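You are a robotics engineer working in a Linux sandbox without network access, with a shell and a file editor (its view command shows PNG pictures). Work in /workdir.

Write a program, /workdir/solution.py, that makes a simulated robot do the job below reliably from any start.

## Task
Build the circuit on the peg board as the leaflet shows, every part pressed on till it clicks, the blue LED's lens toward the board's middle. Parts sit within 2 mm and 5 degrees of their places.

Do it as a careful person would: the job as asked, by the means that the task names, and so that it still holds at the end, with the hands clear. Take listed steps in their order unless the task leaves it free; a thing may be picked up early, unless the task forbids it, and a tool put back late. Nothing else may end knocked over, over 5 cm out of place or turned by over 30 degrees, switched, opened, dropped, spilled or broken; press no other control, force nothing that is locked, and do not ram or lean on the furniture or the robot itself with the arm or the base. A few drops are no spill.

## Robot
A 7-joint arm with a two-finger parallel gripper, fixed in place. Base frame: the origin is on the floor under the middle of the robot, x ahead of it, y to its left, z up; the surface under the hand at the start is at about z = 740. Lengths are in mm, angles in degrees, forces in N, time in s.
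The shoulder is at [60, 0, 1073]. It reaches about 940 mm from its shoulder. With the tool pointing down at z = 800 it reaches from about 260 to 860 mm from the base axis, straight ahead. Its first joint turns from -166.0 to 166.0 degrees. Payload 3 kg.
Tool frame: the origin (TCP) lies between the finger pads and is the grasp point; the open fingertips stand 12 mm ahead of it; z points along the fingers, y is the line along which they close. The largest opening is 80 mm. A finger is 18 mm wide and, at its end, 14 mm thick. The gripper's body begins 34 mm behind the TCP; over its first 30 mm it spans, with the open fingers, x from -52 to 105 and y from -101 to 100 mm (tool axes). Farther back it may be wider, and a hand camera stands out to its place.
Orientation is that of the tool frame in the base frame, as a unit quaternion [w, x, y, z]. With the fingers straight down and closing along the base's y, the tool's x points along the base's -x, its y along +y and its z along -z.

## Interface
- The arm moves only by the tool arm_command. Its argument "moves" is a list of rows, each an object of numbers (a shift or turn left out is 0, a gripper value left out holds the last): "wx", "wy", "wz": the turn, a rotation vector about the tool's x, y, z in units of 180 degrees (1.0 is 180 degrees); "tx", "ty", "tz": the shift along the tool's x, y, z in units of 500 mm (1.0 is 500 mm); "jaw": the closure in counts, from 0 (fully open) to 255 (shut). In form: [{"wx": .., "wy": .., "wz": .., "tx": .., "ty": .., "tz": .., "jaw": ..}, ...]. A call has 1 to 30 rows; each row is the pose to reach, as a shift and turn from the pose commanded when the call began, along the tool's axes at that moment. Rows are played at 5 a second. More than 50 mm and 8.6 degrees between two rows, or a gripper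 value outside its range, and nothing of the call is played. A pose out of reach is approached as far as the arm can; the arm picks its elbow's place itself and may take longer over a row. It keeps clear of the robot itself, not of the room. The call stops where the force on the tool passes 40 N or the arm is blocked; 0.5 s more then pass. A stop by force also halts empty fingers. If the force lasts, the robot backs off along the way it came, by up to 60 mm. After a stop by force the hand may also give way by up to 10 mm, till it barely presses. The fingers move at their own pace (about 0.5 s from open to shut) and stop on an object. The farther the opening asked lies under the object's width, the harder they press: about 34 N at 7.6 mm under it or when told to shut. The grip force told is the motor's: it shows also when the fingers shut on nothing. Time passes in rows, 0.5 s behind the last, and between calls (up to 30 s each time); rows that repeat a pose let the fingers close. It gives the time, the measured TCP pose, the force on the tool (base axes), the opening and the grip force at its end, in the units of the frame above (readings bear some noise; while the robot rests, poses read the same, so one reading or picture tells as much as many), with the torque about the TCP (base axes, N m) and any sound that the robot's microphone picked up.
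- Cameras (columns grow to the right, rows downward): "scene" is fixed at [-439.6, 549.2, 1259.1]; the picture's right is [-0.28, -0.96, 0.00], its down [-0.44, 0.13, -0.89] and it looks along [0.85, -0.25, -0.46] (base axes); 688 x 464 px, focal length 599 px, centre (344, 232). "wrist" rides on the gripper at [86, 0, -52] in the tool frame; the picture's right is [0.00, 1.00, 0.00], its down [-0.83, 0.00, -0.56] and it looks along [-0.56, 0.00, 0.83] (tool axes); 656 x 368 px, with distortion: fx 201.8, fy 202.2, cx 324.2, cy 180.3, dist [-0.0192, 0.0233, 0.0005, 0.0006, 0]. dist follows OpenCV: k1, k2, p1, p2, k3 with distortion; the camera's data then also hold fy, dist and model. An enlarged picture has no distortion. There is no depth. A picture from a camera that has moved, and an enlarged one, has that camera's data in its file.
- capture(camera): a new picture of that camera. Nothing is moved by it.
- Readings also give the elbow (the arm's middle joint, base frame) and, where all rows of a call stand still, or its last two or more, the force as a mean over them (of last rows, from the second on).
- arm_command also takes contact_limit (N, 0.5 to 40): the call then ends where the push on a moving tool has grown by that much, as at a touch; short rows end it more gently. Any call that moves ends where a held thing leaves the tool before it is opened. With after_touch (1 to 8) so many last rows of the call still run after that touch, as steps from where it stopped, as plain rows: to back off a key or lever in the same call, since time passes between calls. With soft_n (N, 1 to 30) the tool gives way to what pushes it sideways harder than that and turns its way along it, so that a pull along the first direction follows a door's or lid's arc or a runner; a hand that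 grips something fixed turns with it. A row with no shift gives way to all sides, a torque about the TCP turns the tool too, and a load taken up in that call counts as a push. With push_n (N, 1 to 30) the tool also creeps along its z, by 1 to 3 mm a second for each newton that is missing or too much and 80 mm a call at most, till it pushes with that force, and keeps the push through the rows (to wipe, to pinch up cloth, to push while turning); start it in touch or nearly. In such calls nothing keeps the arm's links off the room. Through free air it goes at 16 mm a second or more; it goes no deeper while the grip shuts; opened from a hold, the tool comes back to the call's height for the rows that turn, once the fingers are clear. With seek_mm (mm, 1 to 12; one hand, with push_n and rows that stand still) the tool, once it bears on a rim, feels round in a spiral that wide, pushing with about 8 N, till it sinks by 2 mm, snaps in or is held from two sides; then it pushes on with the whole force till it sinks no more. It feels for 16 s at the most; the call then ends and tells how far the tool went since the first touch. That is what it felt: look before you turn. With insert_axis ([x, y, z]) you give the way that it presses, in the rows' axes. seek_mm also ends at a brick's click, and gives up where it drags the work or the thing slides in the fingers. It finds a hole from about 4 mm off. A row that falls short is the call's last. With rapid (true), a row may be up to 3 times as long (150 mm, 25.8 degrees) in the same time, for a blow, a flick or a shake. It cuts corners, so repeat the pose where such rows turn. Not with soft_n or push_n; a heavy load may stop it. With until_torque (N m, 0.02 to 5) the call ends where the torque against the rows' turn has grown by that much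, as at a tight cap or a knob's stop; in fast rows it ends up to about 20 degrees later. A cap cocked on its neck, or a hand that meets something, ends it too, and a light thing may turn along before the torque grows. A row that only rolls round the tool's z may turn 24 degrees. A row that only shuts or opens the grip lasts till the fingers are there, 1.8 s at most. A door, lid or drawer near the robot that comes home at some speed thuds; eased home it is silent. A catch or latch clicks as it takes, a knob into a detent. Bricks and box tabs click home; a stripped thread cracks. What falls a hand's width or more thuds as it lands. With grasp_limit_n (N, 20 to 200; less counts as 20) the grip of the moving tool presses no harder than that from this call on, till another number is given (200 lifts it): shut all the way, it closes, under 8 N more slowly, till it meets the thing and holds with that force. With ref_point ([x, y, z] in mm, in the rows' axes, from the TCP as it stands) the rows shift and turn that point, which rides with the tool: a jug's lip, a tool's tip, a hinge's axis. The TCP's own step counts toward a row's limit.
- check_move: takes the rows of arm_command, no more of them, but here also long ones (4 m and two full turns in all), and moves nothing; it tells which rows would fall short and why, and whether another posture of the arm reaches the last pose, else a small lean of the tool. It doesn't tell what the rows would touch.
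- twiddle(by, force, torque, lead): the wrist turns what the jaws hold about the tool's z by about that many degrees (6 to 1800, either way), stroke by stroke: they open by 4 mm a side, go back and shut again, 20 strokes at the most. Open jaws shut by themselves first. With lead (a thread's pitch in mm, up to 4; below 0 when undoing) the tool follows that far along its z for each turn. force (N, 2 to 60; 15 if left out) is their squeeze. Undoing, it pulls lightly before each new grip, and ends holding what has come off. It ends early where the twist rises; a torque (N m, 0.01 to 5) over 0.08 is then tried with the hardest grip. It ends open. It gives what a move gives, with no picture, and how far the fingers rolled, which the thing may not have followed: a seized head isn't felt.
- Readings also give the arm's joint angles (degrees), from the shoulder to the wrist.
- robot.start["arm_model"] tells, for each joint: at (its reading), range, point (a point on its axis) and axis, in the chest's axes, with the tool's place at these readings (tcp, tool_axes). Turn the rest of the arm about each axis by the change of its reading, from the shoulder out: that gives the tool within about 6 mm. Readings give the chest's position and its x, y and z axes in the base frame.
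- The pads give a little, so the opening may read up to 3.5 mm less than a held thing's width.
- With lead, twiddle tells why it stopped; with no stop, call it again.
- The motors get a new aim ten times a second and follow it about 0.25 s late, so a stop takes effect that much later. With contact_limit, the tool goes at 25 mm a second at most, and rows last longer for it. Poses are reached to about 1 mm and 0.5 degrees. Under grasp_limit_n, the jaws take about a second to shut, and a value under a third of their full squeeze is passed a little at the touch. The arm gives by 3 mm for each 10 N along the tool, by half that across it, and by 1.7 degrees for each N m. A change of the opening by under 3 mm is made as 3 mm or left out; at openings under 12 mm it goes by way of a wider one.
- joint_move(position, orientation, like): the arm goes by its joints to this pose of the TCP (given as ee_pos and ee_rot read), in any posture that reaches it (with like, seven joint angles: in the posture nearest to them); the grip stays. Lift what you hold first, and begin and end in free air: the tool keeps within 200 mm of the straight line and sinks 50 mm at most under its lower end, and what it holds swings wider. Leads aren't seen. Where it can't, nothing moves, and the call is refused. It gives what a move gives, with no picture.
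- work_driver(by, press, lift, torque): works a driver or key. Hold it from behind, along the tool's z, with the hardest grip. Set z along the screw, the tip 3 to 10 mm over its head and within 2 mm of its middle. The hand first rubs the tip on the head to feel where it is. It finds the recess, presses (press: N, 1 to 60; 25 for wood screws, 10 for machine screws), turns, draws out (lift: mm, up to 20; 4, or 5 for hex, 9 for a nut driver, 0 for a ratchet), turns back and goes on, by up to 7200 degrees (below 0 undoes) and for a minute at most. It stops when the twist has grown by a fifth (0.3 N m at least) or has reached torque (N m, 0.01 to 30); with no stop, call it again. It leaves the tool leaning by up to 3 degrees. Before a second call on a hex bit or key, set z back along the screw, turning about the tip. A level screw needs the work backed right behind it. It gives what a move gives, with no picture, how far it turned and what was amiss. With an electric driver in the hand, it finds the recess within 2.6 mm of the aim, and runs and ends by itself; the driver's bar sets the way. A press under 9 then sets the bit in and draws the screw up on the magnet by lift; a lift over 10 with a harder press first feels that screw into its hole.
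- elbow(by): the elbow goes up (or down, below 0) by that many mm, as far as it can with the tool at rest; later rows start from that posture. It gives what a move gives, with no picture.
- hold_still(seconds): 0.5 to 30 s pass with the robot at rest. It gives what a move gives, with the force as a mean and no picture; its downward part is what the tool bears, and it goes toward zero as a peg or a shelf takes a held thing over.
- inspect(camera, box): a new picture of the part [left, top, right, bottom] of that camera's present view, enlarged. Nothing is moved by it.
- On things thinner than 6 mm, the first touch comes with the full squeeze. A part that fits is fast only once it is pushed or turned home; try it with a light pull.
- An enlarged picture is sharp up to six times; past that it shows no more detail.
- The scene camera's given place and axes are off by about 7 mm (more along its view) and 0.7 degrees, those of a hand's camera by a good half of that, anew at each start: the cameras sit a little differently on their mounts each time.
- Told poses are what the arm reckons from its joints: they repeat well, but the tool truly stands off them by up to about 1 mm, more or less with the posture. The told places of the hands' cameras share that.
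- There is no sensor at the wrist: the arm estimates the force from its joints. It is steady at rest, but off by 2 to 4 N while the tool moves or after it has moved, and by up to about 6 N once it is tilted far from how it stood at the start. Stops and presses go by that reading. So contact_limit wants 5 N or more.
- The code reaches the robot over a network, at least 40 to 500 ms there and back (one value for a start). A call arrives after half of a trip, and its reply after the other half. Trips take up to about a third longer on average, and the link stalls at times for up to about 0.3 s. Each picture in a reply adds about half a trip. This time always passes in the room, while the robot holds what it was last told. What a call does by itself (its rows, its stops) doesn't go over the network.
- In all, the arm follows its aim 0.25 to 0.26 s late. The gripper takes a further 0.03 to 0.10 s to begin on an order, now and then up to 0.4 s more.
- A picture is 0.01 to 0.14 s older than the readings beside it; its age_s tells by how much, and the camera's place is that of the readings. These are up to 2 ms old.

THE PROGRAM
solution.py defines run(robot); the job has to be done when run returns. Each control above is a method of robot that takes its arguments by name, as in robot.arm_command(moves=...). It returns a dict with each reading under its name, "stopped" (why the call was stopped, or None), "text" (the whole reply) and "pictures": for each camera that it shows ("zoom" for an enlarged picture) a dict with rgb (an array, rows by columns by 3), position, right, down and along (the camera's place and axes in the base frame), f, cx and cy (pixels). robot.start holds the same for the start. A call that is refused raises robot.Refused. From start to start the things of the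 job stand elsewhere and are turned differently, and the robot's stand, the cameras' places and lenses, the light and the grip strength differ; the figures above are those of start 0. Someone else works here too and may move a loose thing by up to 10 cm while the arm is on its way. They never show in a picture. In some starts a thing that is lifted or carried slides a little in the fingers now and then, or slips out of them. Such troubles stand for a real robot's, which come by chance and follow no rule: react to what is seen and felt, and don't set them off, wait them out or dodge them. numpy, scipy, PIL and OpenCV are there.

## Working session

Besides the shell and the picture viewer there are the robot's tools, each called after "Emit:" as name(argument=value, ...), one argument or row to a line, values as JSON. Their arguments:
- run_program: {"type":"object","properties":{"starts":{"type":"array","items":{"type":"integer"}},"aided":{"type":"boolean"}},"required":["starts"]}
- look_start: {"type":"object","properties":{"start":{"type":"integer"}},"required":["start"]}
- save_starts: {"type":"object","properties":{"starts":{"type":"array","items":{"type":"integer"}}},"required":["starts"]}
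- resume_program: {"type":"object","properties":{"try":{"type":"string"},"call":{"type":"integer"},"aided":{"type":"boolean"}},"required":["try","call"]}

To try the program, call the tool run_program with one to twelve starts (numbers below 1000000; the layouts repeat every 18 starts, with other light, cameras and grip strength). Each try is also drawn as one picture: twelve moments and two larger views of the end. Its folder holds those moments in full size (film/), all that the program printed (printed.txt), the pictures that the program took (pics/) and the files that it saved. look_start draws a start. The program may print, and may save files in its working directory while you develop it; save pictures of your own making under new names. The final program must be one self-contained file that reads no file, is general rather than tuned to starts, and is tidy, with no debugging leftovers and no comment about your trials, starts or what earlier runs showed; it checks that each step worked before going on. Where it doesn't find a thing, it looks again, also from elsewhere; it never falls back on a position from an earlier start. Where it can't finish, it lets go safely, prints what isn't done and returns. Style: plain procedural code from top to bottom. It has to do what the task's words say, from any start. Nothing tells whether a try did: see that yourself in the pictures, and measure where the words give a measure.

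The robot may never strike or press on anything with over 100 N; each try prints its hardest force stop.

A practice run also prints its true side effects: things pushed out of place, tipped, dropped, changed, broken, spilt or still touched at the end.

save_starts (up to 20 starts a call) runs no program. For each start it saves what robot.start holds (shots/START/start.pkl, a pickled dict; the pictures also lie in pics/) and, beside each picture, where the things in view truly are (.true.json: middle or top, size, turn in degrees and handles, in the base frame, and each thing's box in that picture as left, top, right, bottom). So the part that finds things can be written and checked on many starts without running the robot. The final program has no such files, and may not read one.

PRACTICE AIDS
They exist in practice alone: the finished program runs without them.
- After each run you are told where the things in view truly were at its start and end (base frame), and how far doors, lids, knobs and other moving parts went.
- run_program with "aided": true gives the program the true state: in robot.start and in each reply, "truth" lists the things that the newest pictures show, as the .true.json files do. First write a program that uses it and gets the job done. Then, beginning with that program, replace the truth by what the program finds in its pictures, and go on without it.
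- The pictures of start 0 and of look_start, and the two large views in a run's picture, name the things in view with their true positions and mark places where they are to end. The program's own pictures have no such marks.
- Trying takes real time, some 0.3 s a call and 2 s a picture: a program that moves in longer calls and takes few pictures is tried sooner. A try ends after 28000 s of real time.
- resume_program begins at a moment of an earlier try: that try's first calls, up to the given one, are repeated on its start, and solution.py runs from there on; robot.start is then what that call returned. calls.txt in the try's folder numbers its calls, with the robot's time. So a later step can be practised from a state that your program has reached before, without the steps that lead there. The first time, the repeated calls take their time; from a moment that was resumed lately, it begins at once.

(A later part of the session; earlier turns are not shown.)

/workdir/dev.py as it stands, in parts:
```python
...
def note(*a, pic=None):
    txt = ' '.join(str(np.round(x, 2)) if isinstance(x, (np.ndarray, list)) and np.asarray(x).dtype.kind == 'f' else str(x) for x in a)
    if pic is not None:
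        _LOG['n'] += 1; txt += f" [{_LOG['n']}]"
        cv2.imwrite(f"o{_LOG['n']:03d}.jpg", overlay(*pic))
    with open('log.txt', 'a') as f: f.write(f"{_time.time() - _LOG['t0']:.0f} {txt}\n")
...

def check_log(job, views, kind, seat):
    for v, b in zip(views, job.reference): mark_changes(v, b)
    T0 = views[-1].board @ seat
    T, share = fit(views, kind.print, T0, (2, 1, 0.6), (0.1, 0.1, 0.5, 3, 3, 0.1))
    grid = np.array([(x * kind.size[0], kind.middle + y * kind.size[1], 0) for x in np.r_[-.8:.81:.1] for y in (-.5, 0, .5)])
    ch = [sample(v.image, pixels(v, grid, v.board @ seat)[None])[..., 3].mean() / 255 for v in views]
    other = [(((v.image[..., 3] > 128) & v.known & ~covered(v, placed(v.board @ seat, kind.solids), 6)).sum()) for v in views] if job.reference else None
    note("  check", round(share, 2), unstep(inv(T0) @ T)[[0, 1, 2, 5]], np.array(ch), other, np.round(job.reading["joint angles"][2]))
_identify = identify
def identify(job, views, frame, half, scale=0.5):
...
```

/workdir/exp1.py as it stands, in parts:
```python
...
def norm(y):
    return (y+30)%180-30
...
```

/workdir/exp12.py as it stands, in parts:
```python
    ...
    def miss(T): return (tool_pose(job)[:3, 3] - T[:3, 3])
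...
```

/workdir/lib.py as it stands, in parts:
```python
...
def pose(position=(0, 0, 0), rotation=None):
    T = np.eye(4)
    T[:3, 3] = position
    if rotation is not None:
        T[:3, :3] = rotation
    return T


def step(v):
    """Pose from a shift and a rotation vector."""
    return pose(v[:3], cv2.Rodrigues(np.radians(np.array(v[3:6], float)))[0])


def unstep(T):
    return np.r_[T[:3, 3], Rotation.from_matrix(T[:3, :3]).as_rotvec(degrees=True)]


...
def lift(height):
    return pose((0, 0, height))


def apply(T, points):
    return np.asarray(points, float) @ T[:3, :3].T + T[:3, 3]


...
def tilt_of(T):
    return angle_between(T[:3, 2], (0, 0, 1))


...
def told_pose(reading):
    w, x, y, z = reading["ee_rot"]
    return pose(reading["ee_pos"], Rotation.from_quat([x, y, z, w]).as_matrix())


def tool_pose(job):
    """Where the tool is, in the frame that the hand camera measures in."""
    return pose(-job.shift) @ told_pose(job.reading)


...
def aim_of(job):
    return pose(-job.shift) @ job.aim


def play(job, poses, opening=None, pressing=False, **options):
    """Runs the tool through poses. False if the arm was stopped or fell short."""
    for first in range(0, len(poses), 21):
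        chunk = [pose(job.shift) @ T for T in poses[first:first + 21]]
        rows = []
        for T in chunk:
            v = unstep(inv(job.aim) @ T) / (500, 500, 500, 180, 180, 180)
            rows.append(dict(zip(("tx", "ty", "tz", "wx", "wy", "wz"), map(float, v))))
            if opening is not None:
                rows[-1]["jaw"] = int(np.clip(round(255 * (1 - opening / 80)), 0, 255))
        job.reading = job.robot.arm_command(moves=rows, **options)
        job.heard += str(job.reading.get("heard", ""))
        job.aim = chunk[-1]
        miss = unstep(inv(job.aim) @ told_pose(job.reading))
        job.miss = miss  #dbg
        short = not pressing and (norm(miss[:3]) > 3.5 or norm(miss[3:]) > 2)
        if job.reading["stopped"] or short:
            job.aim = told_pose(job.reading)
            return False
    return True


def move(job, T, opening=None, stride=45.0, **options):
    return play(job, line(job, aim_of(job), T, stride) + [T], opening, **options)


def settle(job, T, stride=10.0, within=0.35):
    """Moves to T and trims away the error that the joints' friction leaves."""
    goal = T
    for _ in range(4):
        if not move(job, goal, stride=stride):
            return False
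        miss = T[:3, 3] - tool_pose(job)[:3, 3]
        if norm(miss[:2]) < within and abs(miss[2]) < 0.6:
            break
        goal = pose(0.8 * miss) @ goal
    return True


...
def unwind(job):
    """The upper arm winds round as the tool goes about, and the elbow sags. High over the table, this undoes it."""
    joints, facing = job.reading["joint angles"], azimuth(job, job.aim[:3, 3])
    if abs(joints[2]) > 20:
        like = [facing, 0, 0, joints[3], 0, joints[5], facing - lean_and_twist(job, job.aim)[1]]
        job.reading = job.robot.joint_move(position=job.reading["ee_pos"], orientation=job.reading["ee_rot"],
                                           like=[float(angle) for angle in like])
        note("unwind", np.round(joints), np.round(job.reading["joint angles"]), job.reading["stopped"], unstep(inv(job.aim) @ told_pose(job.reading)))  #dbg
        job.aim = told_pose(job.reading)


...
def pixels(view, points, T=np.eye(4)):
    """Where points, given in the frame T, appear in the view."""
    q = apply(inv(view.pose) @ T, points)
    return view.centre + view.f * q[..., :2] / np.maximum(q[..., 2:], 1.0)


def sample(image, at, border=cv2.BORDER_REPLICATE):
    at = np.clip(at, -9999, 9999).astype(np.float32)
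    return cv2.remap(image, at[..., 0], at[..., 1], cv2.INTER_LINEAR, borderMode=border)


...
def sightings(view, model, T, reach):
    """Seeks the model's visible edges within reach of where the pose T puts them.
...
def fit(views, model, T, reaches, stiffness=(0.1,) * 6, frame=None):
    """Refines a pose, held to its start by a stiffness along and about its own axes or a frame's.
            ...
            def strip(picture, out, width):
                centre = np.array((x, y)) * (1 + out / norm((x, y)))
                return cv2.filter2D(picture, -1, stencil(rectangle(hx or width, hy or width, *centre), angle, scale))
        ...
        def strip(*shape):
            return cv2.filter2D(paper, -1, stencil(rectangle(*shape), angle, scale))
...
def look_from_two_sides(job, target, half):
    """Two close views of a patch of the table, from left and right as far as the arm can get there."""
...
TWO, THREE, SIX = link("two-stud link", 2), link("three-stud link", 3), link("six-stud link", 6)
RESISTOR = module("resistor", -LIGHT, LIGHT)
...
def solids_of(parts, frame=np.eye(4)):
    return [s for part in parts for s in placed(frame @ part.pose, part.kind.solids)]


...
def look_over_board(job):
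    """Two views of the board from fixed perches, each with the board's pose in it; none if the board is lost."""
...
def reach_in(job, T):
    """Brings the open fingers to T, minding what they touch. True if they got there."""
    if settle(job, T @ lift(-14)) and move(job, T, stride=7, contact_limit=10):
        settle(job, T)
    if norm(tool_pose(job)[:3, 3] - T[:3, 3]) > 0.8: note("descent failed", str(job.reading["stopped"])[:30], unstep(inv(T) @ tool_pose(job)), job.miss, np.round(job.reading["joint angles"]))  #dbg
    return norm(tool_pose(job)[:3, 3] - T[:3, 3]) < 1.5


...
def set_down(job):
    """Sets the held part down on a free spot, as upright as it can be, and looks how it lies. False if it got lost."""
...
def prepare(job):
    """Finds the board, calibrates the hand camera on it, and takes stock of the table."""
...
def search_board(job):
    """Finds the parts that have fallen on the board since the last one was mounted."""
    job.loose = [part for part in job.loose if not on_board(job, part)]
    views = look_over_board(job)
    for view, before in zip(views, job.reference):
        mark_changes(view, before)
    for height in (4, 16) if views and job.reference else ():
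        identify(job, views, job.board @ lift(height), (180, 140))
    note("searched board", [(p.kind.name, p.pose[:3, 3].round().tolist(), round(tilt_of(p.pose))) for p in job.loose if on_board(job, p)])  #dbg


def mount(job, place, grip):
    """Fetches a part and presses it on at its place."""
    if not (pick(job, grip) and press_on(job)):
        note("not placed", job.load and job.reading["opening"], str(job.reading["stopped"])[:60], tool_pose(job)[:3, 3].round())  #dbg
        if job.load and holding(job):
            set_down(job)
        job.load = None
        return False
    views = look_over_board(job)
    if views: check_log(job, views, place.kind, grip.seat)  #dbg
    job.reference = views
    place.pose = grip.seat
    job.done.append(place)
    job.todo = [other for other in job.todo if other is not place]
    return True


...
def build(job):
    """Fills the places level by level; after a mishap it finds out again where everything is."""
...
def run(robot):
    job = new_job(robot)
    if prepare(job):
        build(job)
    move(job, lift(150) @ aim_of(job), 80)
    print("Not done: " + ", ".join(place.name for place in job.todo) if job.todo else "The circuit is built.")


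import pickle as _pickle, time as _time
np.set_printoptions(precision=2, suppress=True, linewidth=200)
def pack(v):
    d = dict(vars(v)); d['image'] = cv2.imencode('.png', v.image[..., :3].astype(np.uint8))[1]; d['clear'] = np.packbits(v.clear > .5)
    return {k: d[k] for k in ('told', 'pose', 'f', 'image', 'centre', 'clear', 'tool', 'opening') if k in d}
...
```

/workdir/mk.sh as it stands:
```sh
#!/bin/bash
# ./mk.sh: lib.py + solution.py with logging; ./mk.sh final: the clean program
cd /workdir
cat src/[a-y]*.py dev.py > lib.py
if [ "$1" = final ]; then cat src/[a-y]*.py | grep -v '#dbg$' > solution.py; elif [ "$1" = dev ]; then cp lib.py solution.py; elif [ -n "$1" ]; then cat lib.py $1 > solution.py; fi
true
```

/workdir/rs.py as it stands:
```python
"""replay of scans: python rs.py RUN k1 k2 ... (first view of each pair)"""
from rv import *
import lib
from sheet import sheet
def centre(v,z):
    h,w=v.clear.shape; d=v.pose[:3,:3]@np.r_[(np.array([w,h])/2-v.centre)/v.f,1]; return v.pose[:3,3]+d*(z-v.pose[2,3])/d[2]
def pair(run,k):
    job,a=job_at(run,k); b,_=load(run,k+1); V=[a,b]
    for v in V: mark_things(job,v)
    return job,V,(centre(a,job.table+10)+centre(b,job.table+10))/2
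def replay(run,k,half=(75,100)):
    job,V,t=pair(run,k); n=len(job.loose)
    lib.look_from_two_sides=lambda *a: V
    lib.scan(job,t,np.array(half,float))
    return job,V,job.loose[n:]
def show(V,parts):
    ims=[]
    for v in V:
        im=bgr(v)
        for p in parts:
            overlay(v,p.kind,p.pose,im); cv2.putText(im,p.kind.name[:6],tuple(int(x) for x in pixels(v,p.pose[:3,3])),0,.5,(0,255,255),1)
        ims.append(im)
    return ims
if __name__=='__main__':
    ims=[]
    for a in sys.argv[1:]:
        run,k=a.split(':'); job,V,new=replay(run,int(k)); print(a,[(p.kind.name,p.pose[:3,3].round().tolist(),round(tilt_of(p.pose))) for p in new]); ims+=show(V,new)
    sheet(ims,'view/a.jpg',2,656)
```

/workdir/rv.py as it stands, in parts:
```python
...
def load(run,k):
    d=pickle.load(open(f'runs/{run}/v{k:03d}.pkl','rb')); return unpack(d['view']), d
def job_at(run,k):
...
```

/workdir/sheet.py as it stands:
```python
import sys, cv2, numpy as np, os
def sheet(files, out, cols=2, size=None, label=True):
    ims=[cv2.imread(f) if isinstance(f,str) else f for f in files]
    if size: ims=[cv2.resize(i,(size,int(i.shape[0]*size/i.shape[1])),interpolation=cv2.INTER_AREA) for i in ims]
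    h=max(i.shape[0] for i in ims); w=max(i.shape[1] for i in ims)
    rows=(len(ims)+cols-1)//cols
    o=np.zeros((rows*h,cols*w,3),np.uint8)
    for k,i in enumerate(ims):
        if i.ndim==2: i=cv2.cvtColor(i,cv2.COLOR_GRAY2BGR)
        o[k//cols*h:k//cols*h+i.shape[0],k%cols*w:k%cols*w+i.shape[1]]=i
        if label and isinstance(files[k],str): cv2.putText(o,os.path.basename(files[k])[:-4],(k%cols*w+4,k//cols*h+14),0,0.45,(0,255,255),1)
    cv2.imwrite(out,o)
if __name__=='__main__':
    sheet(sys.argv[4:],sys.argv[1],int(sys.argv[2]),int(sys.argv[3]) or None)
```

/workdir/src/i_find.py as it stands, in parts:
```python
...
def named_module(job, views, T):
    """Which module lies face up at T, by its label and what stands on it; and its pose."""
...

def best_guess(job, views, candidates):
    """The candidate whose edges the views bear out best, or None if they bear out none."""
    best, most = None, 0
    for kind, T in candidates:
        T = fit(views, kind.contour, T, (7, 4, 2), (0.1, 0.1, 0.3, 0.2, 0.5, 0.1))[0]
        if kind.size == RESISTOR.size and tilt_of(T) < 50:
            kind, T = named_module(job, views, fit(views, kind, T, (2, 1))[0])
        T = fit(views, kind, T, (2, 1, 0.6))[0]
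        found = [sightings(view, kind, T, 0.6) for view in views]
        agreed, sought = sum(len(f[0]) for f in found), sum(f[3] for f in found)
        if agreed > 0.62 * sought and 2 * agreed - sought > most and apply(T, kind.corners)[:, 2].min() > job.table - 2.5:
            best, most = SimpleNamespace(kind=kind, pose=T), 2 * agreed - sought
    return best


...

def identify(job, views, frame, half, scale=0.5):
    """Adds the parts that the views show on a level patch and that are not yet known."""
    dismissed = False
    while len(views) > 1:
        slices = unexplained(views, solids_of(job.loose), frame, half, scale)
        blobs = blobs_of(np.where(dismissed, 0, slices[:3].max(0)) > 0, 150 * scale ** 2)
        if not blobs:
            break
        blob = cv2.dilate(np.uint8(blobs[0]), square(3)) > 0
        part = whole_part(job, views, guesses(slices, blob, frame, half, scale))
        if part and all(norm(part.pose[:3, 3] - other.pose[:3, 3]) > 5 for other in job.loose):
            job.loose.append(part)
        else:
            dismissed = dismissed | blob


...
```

```bash
cd /workdir && python - <<'E'
s=open('src/i_find.py').read()
a=s.index('def best_guess'); b=s.index('def identify')
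s=s[:a]+'''def best_of(job, views, candidates):
    """The candidate whose edges the views bear out best, or None if they bear out none."""
    best, most = None, 0
    for kind, T in candidates:
        T = fit(views, kind, T, (2, 1, 0.6))[0]
        found = [sightings(view, kind, T, 0.6) for view in views]
        agreed, sought = sum(len(f[0]) for f in found), sum(f[3] for f in found)
        if agreed > 0.62 * sought and 2 * agreed - sought > most and apply(T, kind.corners)[:, 2].min() > job.table - 2.5:
            best, most = SimpleNamespace(kind=kind, pose=T), 2 * agreed - sought
    return best


def whole_part(job, views, rough):
    """The best of these guesses, or of the links that it may be a stretch of, if the views show all of it."""
    candidates = []
    for kind, T in rough:
        T = fit(views, kind.contour, T, (7, 4, 2), (0.1, 0.1, 0.3, 0.2, 0.5, 0.1))[0]
        face_up = kind.size == RESISTOR.size and tilt_of(T) < 50
        candidates.append(named_module(job, views, fit(views, kind, T, (2, 1))[0]) if face_up else (kind, T))
    part = best_of(job, views, candidates)
    if part and part.kind in (TWO, THREE):
        part = best_of(job, views, [(kind, part.pose @ pose((x, 0, 0))) for kind in (TWO, THREE, SIX)
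                                    for x in kind.studs - part.kind.studs[0] if x <= kind.studs[-1] - part.kind.studs[-1]])
    if part and all(sample(view.clear, pixels(view, part.kind.corners, part.pose)[None], cv2.BORDER_CONSTANT).min() > 0.99
                    for view in views):
        return part
    return None


'''+s[b:]
open('src/i_find.py','w').write(s)
E
./mk.sh dev && python rs.py 015_start2:13 015_start4:23 015_start4:25 015_start4:27 015_start9:23 015_start9:25
```

```text
015_start2:13 [('capacitor', [731.0, 200.0, 755.0], 1), ('motor', [742.0, 316.0, 749.0], 1)]
015_start4:23 [('three-stud link', [180.0, 567.0, 755.0], 0), ('two-stud link', [249.0, 560.0, 755.0], 1), ('two-stud link', [118.0, 507.0, 755.0], 1), ('two-stud link', [148.0, 537.0, 755.0], 0)]
015_start4:25 [('six-stud link', [174.0, 634.0, 755.0], 0), ('three-stud link', [106.0, 640.0, 755.0], 2), ('three-stud link', [76.0, 610.0, 755.0], 1)]
015_start4:27 [('six-stud link', [204.0, 664.0, 755.0], 3)]
015_start9:23 [('six-stud link', [137.0, 667.0, 754.0], 0), ('three-stud link', [17.0, 620.0, 754.0], 3), ('three-stud link', [70.0, 674.0, 754.0], 1)]
015_start9:25 [('two-stud link', [279.0, 712.0, 754.0], 3), ('two-stud link', [326.0, 688.0, 750.0], 38)]
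```

Emit:
run_program(
  starts=[19,26],
)

```text
start 19: the program ran to its end; ended at 1006 s after 783 calls; force stops 1, the hardest at 40 N; side effects: none; picture: runs/020_start19/film.png
truly, at the start (base frame, mm): peg board middle [540.0, 75.0, 750.0], turned -90.0 degrees; battery block middle [645.0, 436.0, 757.0], turned -6.0 degrees; six-stud link middle [557.0, 394.0, 751.0], turned -93.0 degrees; six-stud link middle [514.0, 397.0, 751.0], turned -95.0 degrees; three-stud link middle [476.0, 453.0, 751.0], turned -97.0 degrees; three-stud link middle [466.0, 349.0, 751.0], turned -99.0 degrees; three-stud link middle [433.0, 457.0, 751.0], turned -96.0 degrees; two-stud link middle [415.0, 391.0, 751.0], turned -167.0 degrees; two-stud link middle [390.0, 459.0, 751.0], turned -99.0 degrees; two-stud link middle [585.0, 282.0, 749.0], turned -110.0 degrees; two-stud link middle [665.0, 357.0, 751.0], turned -24.0 degrees; slide switch module middle [495.0, -330.0, 749.0], turned -145.0 degrees; fuse module middle [397.0, -292.0, 749.0], turned -144.0 degrees; resistor module middle [405.0, -136.0, 749.0], turned 108.0 degrees; resistor module middle [469.0, -166.0, 751.0], turned -74.0 degrees; resistor module middle [511.0, -243.0, 751.0], turned 10.0 degrees
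truly, at the end (base frame, mm): peg board middle [540.0, 75.0, 750.0], turned -90.0 degrees; battery block middle [540.0, 166.0, 768.0], turned 0.0 degrees; six-stud link middle [624.0, 19.0, 762.0], turned -90.0 degrees; six-stud link middle [456.0, 19.0, 762.0], turned -90.0 degrees; three-stud link middle [540.0, 5.0, 762.0], turned 180.0 degrees; three-stud link middle [540.0, 61.0, 762.0], turned -180.0 degrees; three-stud link middle [540.0, -51.0, 762.0], turned -180.0 degrees; two-stud link middle [610.0, 145.0, 762.0], turned 180.0 degrees; two-stud link middle [582.0, 145.0, 770.0], turned 180.0 degrees; two-stud link middle [498.0, 145.0, 770.0], turned -180.0 degrees; two-stud link middle [470.0, 145.0, 762.0], turned 0.0 degrees; slide switch module middle [624.0, 117.0, 770.0], turned -90.0 degrees; fuse module middle [456.0, 117.0, 770.0], turned -90.0 degrees; resistor module middle [484.0, -51.0, 770.0], turned -180.0 degrees; resistor module middle [596.0, 5.0, 770.0], turned 0.0 degrees; resistor module middle [596.0, 61.0, 770.0], turned 0.0 degrees
The circuit is built.

start 26: the program ran to its end; ended at 1143 s after 805 calls; force stops 3, the hardest at 40 N; side effects: none; picture: runs/020_start26/film.png
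truly, at the start (base frame, mm): peg board middle [419.0, 440.0, 750.0], turned -42.0 degrees; battery block middle [226.0, 791.0, 757.0], turned 9.0 degrees; six-stud link middle [207.0, 680.0, 751.0], turned -45.0 degrees; six-stud link middle [176.0, 651.0, 751.0], turned -48.0 degrees; three-stud link middle [109.0, 661.0, 751.0], turned -50.0 degrees; three-stud link middle [154.0, 593.0, 751.0], turned 39.0 degrees; three-stud link middle [77.0, 632.0, 751.0], turned -49.0 degrees; two-stud link middle [172.0, 527.0, 751.0], turned 147.0 degrees; two-stud link middle [46.0, 602.0, 751.0], turned -51.0 degrees; two-stud link middle [113.0, 528.0, 751.0], turned -51.0 degrees; two-stud link middle [270.0, 690.0, 751.0], turned -143.0 degrees; slide switch module middle [654.0, 155.0, 751.0], turned -33.0 degrees; fuse module middle [561.0, 62.0, 749.0], turned 171.0 degrees; resistor module middle [490.0, 138.0, 749.0], turned 41.0 degrees; resistor module middle [601.0, 132.0, 751.0], turned -43.0 degrees; resistor module middle [604.0, 283.0, 751.0], turned -44.0 degrees
truly, at the end (base frame, mm): peg board middle [418.0, 440.0, 750.0], turned -42.0 degrees; battery block middle [351.0, 501.0, 768.0], turned 48.0 degrees; six-stud link middle [404.0, 340.0, 762.0], turned -42.0 degrees; six-stud link middle [516.0, 465.0, 762.0], turned -42.0 degrees; three-stud link middle [470.0, 393.0, 762.0], turned -132.0 degrees; three-stud link middle [429.0, 431.0, 762.0], turned 48.0 degrees; three-stud link middle [512.0, 356.0, 762.0], turned -132.0 degrees; two-stud link middle [338.0, 456.0, 770.0], turned -132.0 degrees; two-stud link middle [394.0, 518.0, 770.0], turned -132.0 degrees; two-stud link middle [319.0, 435.0, 762.0], turned -132.0 degrees; two-stud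 link middle [413.0, 539.0, 762.0], turned -132.0 degrees; slide switch module middle [443.0, 531.0, 770.0], turned -42.0 degrees; fuse module middle [331.0, 406.0, 770.0], turned 138.0 degrees; resistor module middle [475.0, 314.0, 770.0], turned 48.0 degrees; resistor module middle [508.0, 435.0, 770.0], turned -132.0 degrees; resistor module middle [466.0, 472.0, 770.0], turned -132.0 degrees
The circuit is built.
```

```bash
cd /workdir; cat > odd.py <<'E'
import sys,re,glob
for tag in sys.argv[1:]:
  for d in sorted(glob.glob(f'runs/{tag}*'),key=lambda d:(d[:8],int(d.split('start')[1]))):
    txt=open(f'{d}/log.txt').read(); print('#####',d[5:],txt.split('\n')[-2].split()[0],'s',open(f'{d}/printed.txt').read()[-300:].strip())
    blocks=re.split(r'\n(?=\d+ == )',txt); last=None
    for b in blocks:
        L=[l for l in b.split('\n') if l]
        ck=re.search(r'check (\S+)',b)
        normal='== direct' in L[0] and not re.search(r'fail|not placed|travel|follow|slid\?|stock|no room|searched|hover 0\.[0-5]',b) and b.count('in hand')==1 and ck and float(ck[1])>.5
        if normal: continue
        keep=[l for l in L if not re.search(r' board 0\.[6-9]| board 1\.0| gripped |truth|set down True None| hover (0\.[6-9]|1\.0)|unwind|elbow|check (0\.[5-9]|1\.0)|press \S+ snap None',l)]
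        t=' | '.join(re.sub(r'\s+',' ',l if i==0 else l.split(' ',1)[1]).replace('[ ','[').replace(' ]',']').replace('. ',' ').replace('.]',']').replace('-stud link','').replace('== ','') for i,l in enumerate(keep))
        if t: print(t[:600])
E
python odd.py 020
```

```text
##### 020_start19 1168 s The circuit is built.
119 stock 20 of 20 clutter 0 grounds 3 lacking {}
173 direct two P2-Q2 [414 391 754] 0.0 22.0 | descent failed None [0.17 0.07 0.83 0.03 -0.13 -0.13] [-0.21 -0.19 2.89 0.03 -0.13 -0.13] [25 33 19 128 -29 22 55] |  in hand 0.96 [0.89 -0.09 -0.42] [-0.36 -0 -0.06]
218 direct two U2-V2 [665 357 754] 0.0 22.0 |  slid? 0.77 0.91 |  in hand 0.91 [-2.18 0.64 1.83] [17.55 2.47 -0.74] | not placed 12.2 None [470 145 820] | landing [369.92 226.82 748.18] tilt 0 lean 2 | set down True stopped in row 6: the force on the tool changed by 12.2 [-0.36 -0.28 0.4] [22 22 5 153 -47 4 74]
407 direct three R7-T7 [475 453 754] 0.0 22.0 | descent failed None [-0.88 -0.05 -0.04 0.08 -0.05 -0.1] [-0.51 -0.93 0.74 0.08 -0.05 -0.1] [24 43 23 109 -29 33 -17] |  in hand 0.99 [-0.08 0.01 -1.36] [1.93 -0.2 -0.18]
699 direct resistor T9-V9 [404 -135 752] 0.0 31.2 | descent failed None [-1.02 0.4 0.52 -0.1 0.09 -0.17] [-0.64 1.28 0.77 -0.1 0.09 -0.17] [-8 20 -8 159 13 -0 43] |  in hand 0.97 [0.17 -0.08 -0.18] [0.03 0.04 -0.02]
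746 direct LED V5-T5 [531 -149 754] 0.0 31.2 | descent failed None [-0.03 -0.51 -0.67 0.08 0.04 -0] [-0.14 0.67 0.12 0.08 0.04 -0] [-0 29 -14 135 22 18 55] |  in hand 0.98 [0.34 0.13 -1.27] [4.68 0.1 -0.03]
789 transfer lamp [597 -171 757] tilt 107 [1 0 0] [0 0 12] 20.4 cost 15.7 lean 44 | hover 0.54 [1.1 -0.24 0.03] [3] | landing [515.84 -187.58 756.94] tilt 24 lean 39
868 transfer motor [675 -284 757] tilt 103 [1 0 0] [0 0 17] 28.8 cost 13.1 lean 27 | landing [515.84 -187.58 755.85] tilt 18 lean 58
899 transfer two [584 282 751] tilt 12 [0 1 0] [6 0 -2.1] 22.0 cost 1.8 lean 0 | landing [560.54 353.87 754.18] tilt 0 lean 12
924 direct two T2-U2 [560 353 754] 0.0 22.0 | descent failed None [-0.65 0.97 0.29 0.16 0.06 -0.16] [-0.84 0.05 1.38 0.16 0.06 -0.16] [20 41 15 110 -19 31 -22] |  in hand 0.96 [0.21 0.15 -1.68] [3.97 -0.14 -0.05]
963 transfer motor [516 -187 754] tilt 21 [1 0 0] [0 0 12] 28.8 cost 3.1 lean 0 | landing [515.84 -187.58 754.18] tilt 0 lean 21
1060 transfer capacitor [610 -104 748] tilt 13 [1 0 0] [0 0 -2.1] 80 cost 13.3 lean 0 | landing [581.55 -193.48 754.18] tilt 0 lean 12
1088 direct capacitor T7-T9 [582 -193 754] 0.0 31.2 | descent failed None [-0.88 -0.8 -0.77 -0.11 0.12 -0.03] [-1.01 -0.4 -0.14 -0.11 0.12 -0.03] [-21 34 1 123 -1 23 -20] |  in hand 1.0 [-1.6 -0 -1.44] [8.68 -0.12 -0.07] | not placed 21.2 None [511 -22 822] | landing [531.65 -185.11 754.18] tilt 0 lean 0 | set down True stopped in row 6: the force on the tool changed by 21.2 [-0.14 -0.53 -0.15] [-35 30 11 133 -19 18 -98]
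##### 020_start26 1355 s The circuit is built.
123 stock 20 of 20 clutter 0 grounds 3 lacking {}
128 direct two P2-Q2 [269 691 753] 0.0 22.0 | descent failed None [0.84 0.12 -0.02 0.29 0.01 0.02] [-0.55 -0.92 0.41 0.29 0.01 0.02] [64 56 12 80 -15 45 44] |  in hand 0.98 [-0.02 0.26 -1.03] [3.76 0.01 0.39]
271 direct six V4-V9 [207 680 752] 0.0 22.0 | descent failed None [-0.11 0.49 -0.71 0.02 -0.06 -0.02] [0.86 -1.39 -0.09 0.02 -0.06 -0.02] [57 55 24 88 -29 44 -41] |  in hand 0.98 [0.22 -0 -1.05] [-0.25 0.03 0.02]
320 direct three R5-T5 [154 593 752] 0.0 22.0 | hover 0.0 [0 0 0] [1] | hover 0.0 [0 0 0] [2] | not placed None None [155 594 786] | searched board [] | stock 16 of 16 clutter 0 grounds 3 lacking {}
489 transfer battery [229 772 752] tilt 2 [1 0 0] [0 29 5] 67.8 cost 2.0 lean 10 | descent failed None [1.53 -0.86 -0.94 -0.17 0.46 -0.28] [2.84 -1.54 -1.75 -0.17 0.46 -0.28] [71 75 14 47 -12 50 -198] | searched board [] | stock 13 of 13 clutter 0 grounds 3 lacking {}
542 transfer battery [229 772 752] tilt 2 [1 0 0] [0 29 5] 67.8 cost 2.0 lean 10 | hover 0.59 [-0.11 -0.46 0.23] [4] | descent failed None [-0.69 -0.61 -1.04 -0.05 -0.1 0.15] [-2.01 -1.27 -2.72 -0.05 -0.1 0.15] [69 75 19 46 -16 51 -18] | landing [-38.8 690.89 746.72] tilt 0 lean 12
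631 direct two Q2-R2 [46 602 753] 0.0 22.0 |  in hand 0.92 [0.95 0.03 -0.64] [0.05 -0.04 -0.02] |  in hand 0.96 [0.26 -0.01 -0.16] [0.85 -0.02 0.04]
1038 transfer motor [747 248 757] tilt 92 [1 0 0] [0 0 17] 28.8 cost 6.8 lean 34 | landing [580.9 184.1 752.72] tilt 0 lean 58
1117 transfer fuse [560 63 751] tilt 7 [0 1 0] [6 0 -2.1] 31.2 cost 2.7 lean 6 | landing [573.12 149.17 752.72] tilt 0 lean 4
1243 direct capacitor T7-T9 [677 206 752] 0.0 31.2 |  in hand 1.0 [-1.35 0 -1.42] [-9.65 -0.13 0.07] | not placed 21.2 None [471 354 820] | landing [596.44 253.94 752.98] tilt 0 lean 0
```

```bash
cd /workdir && grep -h "press.*stopped" -B2 -A2 runs/020*/log.txt | cut -c1-150| sed 's/  */ /g'; grep -h "unwind\|elbow" runs/020*/log.txt | cut -c1-190 | sed 's/  */ /g' | awk 'NR%4==0' | head -14; grep -h "check" runs/020_start26/log.txt | sed 's/  */ /g'; grep -A12 "631 == direct" runs/020_start26/log.txt | sed 's/  */ /g'
```

```text
599 in hand 0.97 [ 1.37 -0.08 -0.97] [ 0.12 -0.06 -0.12]
606 press 2.3 None [0.7 0.7 5.8] 0.6
622 press 10.3 snap stopped in row 12: the force o [0. 0.8 3.3] 3.2
628 board 0.93 [-0.4 0.02 -0.09 0.05 -0.06 0.01]
631 board 0.92 [ 0.12 0.54 -0.28 0.04 -0.04 -0. ]
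824 elbow [ 15. 22. -34. 138. 28. 26. 45.] [ 4. 20. -24. 138. 19. 25. 51.]
47 unwind [ 48. 9. -26. 107. 4. 75. -3.] [ 23. 8. 0. 107. 0. 75. -0.] None [-0.58 -0.25 0.53 -0.08 0.17 -0.28]
530 unwind [ 52. 11. -32. 105. 5. 76. -4.] [ 23. 9. -1. 105. -0. 76. -0.] None [ 0.22 -0.53 -0.82 0.48 0.26 -0.21]
1199 unwind [ 66. 20. -22. 111. 8. 56. -8.] [ 44. 18. 1. 111. -2. 56. -2.] None [-1.03 -0.21 -0.64 0.62 -0.07 0.24]
167 check 1.0 [ 0.16 0.22 -0.98 -0.43] [1. 1.] [np.int64(87), np.int64(329)] 16.0
218 check 1.0 [-0.11 -0.22 -0.08 0.14] [1. 1.] [np.int64(122), np.int64(448)] 12.0
271 check 1.0 [ 0.06 0.31 -0.41 0.08] [1. 0.99] [np.int64(547), np.int64(95)] 14.0
320 check 1.0 [ 0.05 0.11 -0.71 0.05] [1. 0.97] [np.int64(4942), np.int64(3589)] 20.0
396 check 1.0 [-0.1 0.1 -0.71 0.18] [1. 1.] [np.int64(622), np.int64(710)] 2.0
442 check 1.0 [ 0.02 0.06 -0.35 0.26] [1. 1.] [np.int64(695), np.int64(274)] 1.0
488 check 1.0 [-0.04 0.07 -0.67 0.22] [1. 0.91] [np.int64(829), np.int64(289)] 0.0
631 check 0.86 [-0.15 0.05 -0.79 0.26] [1. 1.] [np.int64(744), np.int64(2318)] 11.0
693 check 1.0 [-0.13 -0.11 0.33 -0.49] [0.78 0.99] [np.int64(254), np.int64(150)] 8.0
738 check 1.0 [ 0.12 0.08 0.17 -0.23] [0.62 0.92] [np.int64(125), np.int64(361)] -1.0
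787 check 0.94 [ 0.12 0.06 -0.35 -0.25] [0.88 1. ] [np.int64(811), np.int64(824)] -4.0
841 check 0.98 [-0.22 -0.05 0.01 -0.31] [1. 1.] [np.int64(172), np.int64(479)] -14.0
888 check 0.97 [-0.21 -0.04 0.1 -0.38] [1. 1.] [np.int64(266), np.int64(192)] 1.0
939 check 0.98 [-0.2 -0.13 -0.67 -0.18] [1. 1.] [np.int64(3474), np.int64(1729)] 1.0
993 check 0.96 [ 0.03 0.03 -0.2 -0.15] [1. 0.97] [np.int64(489), np.int64(1683)] 4.0
1037 check 0.77 [-0.4 -0.09 -0.67 0.17] [0.96 1. ] [np.int64(1222), np.int64(1041)] -0.0
1116 check 0.95 [ 0.13 -0.06 -0.27 0.03] [1. 1.] [np.int64(998), np.int64(584)] 1.0
1199 check 0.76 [-0.05 0.03 -0.04 -0.21] [1. 0.74] [np.int64(2756), np.int64(550)] 1.0
1243 check 1.0 [-0.05 0.03 0.83 -0.12] [1. 0.75] [np.int64(97), np.int64(1939)] -5.0
1355 check 1.0 [-0.02 0.02 0.64 -0.17] [0.94 0.95] [np.int64(1635), np.int64(121)] -18.0
631 == direct two-stud link Q2-R2 [ 46. 602. 753.] 0.0 22.0
635 hover 0.92 [-0.24 -0.1 -0.08]
647 gripped 12.1 38.0 [0.62 0. 6.69]
655 board 0.89 [-0.14 -0.33 -0.33 -0.01 0.01 0.01]
658 board 0.87 [ 0.12 -0.06 -0.43 0. 0.01 0.01]
659 in hand 0.92 [ 0.95 0.03 -0.64] [ 0.05 -0.04 -0.02]
670 board 0.9 [-0.1 -0.01 -0.3 -0.01 -0.02 -0. ]
673 board 0.9 [-0.01 -0.06 -0.48 -0. 0.01 -0.01]
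675 in hand 0.96 [ 0.26 -0.01 -0.16] [ 0.85 -0.02 0.04]
683 press 10.3 snap None [-0.7 -2.3 19.2] 1.9
685 truth [-1.18 0.32 0.77]
690 board 0.93 [-0.08 0.13 -0.24 0.04 -0.04 -0. ]
693 board 0.94 [-0.05 0.04 -0.07 0.04 -0.01 -0.02]
```

View /workdir/runs/020_start26/film.png

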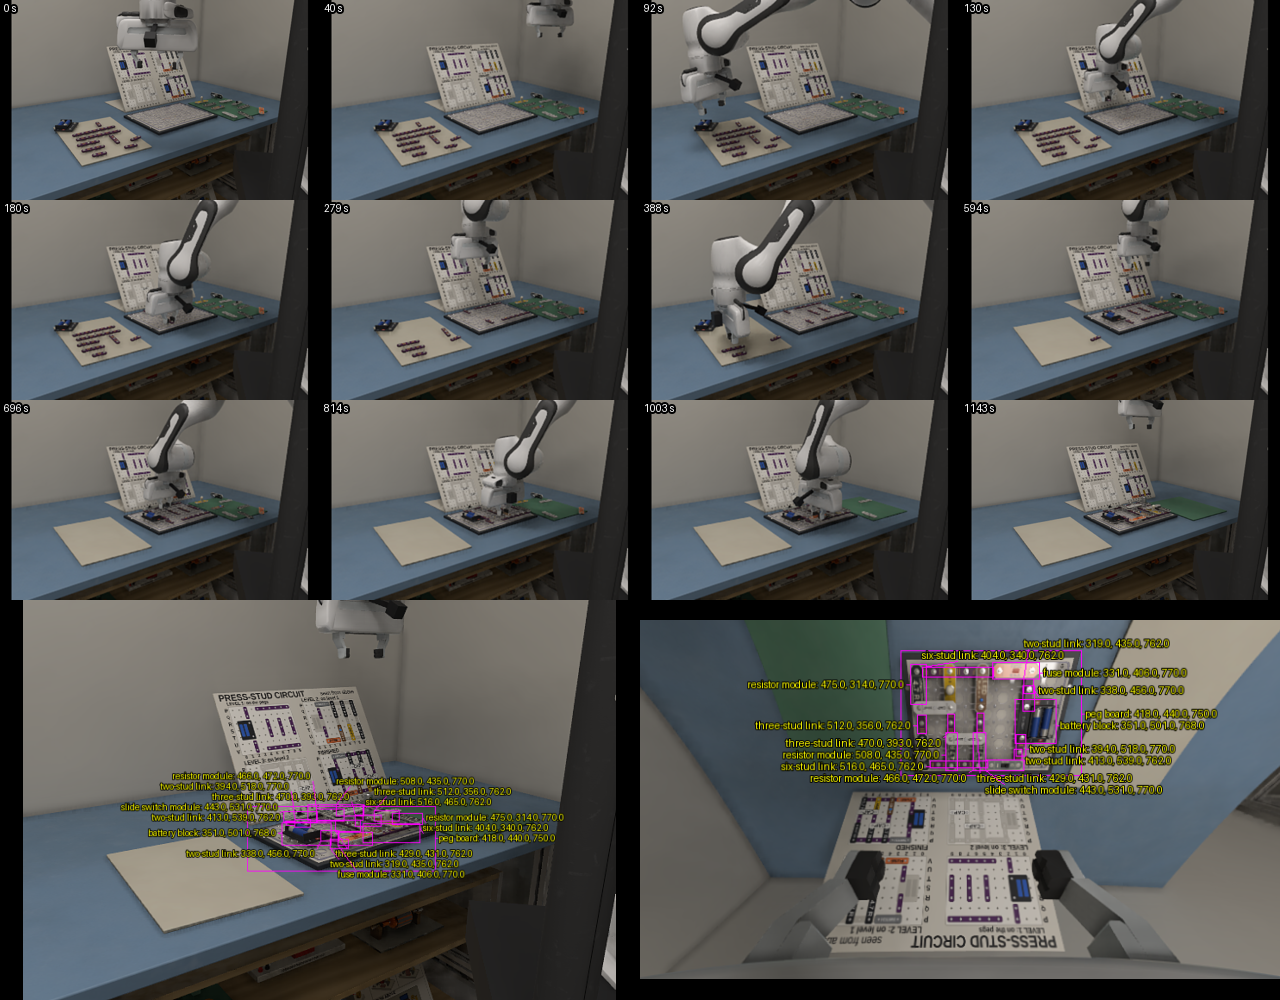

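```bash
cd /workdir && python - <<'E'
def sub(f,a,b,n=1):
    s=open(f).read(); assert s.count(a)>=1,(f,a); open(f,'w').write(s.replace(a,b,n))
sub('src/c_arm.py','''        miss = T[:3, 3] - tool_pose(job)[:3, 3]
        if norm(miss[:2]) < within and abs(miss[2]) < 0.6:
            break
        goal = pose(0.8 * miss) @ goal
''','''        miss = unstep(inv(tool_pose(job)) @ T)
        if norm(miss[:2]) < 0.35 and abs(miss[2]) < 0.6 and norm(miss[3:]) < 0.35:
            break
        goal = goal @ step(0.8 * miss)
''')
sub('src/c_arm.py','def settle(job, T, stride=10.0, within=0.35):','def settle(job, T):')
sub('src/c_arm.py','move(job, goal, stride=stride)','move(job, goal, stride=10)')
sub('src/c_arm.py','''        job.miss = miss  #dbg
''','''        job.miss = miss  #dbg
        if job.reading["stopped"] and "asked" not in job.reading["stopped"]: note("STOP", job.reading["stopped"][:70], tool_pose(job)[:3, 3], miss[:3], job.reading["ft_force"], len(chunk), job.heard)  #dbg
''')
sub('src/c_arm.py','''        job.reading = job.robot.joint_move(position=job.reading["ee_pos"], orientation=job.reading["ee_rot"],
                                           like=[float(angle) for angle in like])
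''','''        here = job.reading
        try:
            job.reading = job.robot.joint_move(position=here["ee_pos"], orientation=here["ee_rot"], like=list(map(float, like)))
        except job.robot.Refused:
            note("unwind refused")  #dbg
            return
''')
sub('src/c_arm.py','''        job.aim = told_pose(job.reading)
''' if 0 else '''  #dbg
        job.aim = told_pose(job.reading)
''','''  #dbg
        job.aim = told_pose(job.reading if job.reading["stopped"] else here)
''')
sub('src/k_act.py','> 0.8: note("descent failed"','> 1.5: note("descent failed"')
sub('src/k_act.py','T[:3, 3]) < 1.5\n','T[:3, 3]) < 2.2\n')
sub('src/y_job.py','''def mount(job''','''def shown_on(job, views, place):
    """Whether the views show the part at its place on the board."""
    model = SimpleNamespace(edges=place.kind.print.edges,
                            solids=place.kind.solids + solids_of(job.done, inv(place.pose)))
    T = job.board @ place.pose
    found, share = fit(views, model, T, (2, 1, 0.6), (0.1, 0.1, 0.5, 3, 3, 0.1)) if views else (T, 0)
    error = unstep(inv(T) @ found)
    note("  check", round(share, 2), error[[0, 1, 2, 5]], place.name)  #dbg
    return share > 0.4 and norm(error[:2]) < 2 and abs(error[5]) < 3


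def sits(job, views, place):
    """Whether the part sits at its place, by these views or else by closer ones."""
    middle = apply(job.board @ place.pose, (0, place.kind.middle, 0))
    return shown_on(job, views, place) or shown_on(job, look_from_two_sides(job, middle, (55, 55)), place)


def mount(job''')
sub('src/y_job.py','''    views = look_over_board(job)
    if views: check_log(job, views, place.kind, grip.seat)  #dbg
    job.reference = views
    place.pose = grip.seat
    job.done.append(place)
''','''    views, place.pose = look_over_board(job), grip.seat
    if not sits(job, views, place):
        return False
    job.reference = views
    job.done.append(place)
''')
sub('src/y_job.py','''    if prepare(job):
        build(job)
    move(job, lift(150) @ aim_of(job), 80)
''','''    try:
        if prepare(job):
            build(job)
            job.todo += [place for place in job.done if not sits(job, job.reference, place)]
    except robot.Refused as refusal:
        print(f"The robot refused a call: {refusal}")
        if job.load:
            set_down(job)
    move(job, lift(max(0, job.table + 250 - aim_of(job)[2, 3])) @ aim_of(job), 80)
''')
s=open('dev.py').read(); a=s.index('def check_log'); b=s.index('_identify =')
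open('dev.py','w').write(s[:a]+s[b:])
sub('odd.py','searched|hover','searched|STOP|hover')
E
./mk.sh dev && cat > t26.py <<'E'
from rv import *
import lib
lib.note=lambda *a,**k: print(*a)
for run in ('020_start19','020_start26'):
    n=len(glob.glob(f'runs/{run}/v*.pkl')); job,b=job_at(run,n); a,_=load(run,n-1)
    job.done+=job.todo
    for p in job.done: lib.shown_on(job,[a,b],p)
E
python t26.py | awk '{print $2}' | tr '\n' ' '
```

```text
0.76 1.0 0.67 0.79 0.87 0.98 0.82 0.84 1.0 1.0 0.85 0.77 0.95 0.96 0.99 0.95 0.95 0.97 1.0 1.0 0.64 0.92 0.5 0.8 0.78 0.7 0.7 0.57 0.93 0.69 0.72 0.64 0.81 0.91 0.71 0.76 0.72 0.87 1.0 1.0 
```

```bash
cd /workdir && ls && wc -l src/*.py solution.py && ls runs | tail -5
```

```text
an1.py
an2.py
an3.py
an4.py
an5.py
an6.py
an7.py
base.py
cal0.pkl
data.py
dev.py
exp1.py
exp12.py
exp2.py
exp3.py
exp4.py
exp5.py
lib.py
mk.sh
mod0.py
odd.py
pics
rs.py
runs
rv.py
scans.txt
sheet.py
shots
solution.py
src
src_v015
start0
t1.py
t10.py
t11.py
t12.py
t13.py
t14.py
t15.py
t16.py
t17.py
t18.py
t19.py
t2.py
t20.py
t21.py
t22.py
t23.py
t24.py
t25.py
t26.py
t3.py
t4.py
t5.py
t6.py
t7.py
t8.py
t9.py
view
vis.py
    66 src/a_geom.py
   106 src/b_shapes.py
   145 src/c_arm.py
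   161 src/d_pics.py
   128 src/e_board.py
   143 src/f_table.py
    55 src/g_travel.py
    88 src/h_parts.py
   187 src/i_find.py
   159 src/j_plan.py
   215 src/k_act.py
   153 src/y_job.py
  1645 solution.py
  3251 total
017_start9
018_start9
019_start9
020_start19
020_start26
```

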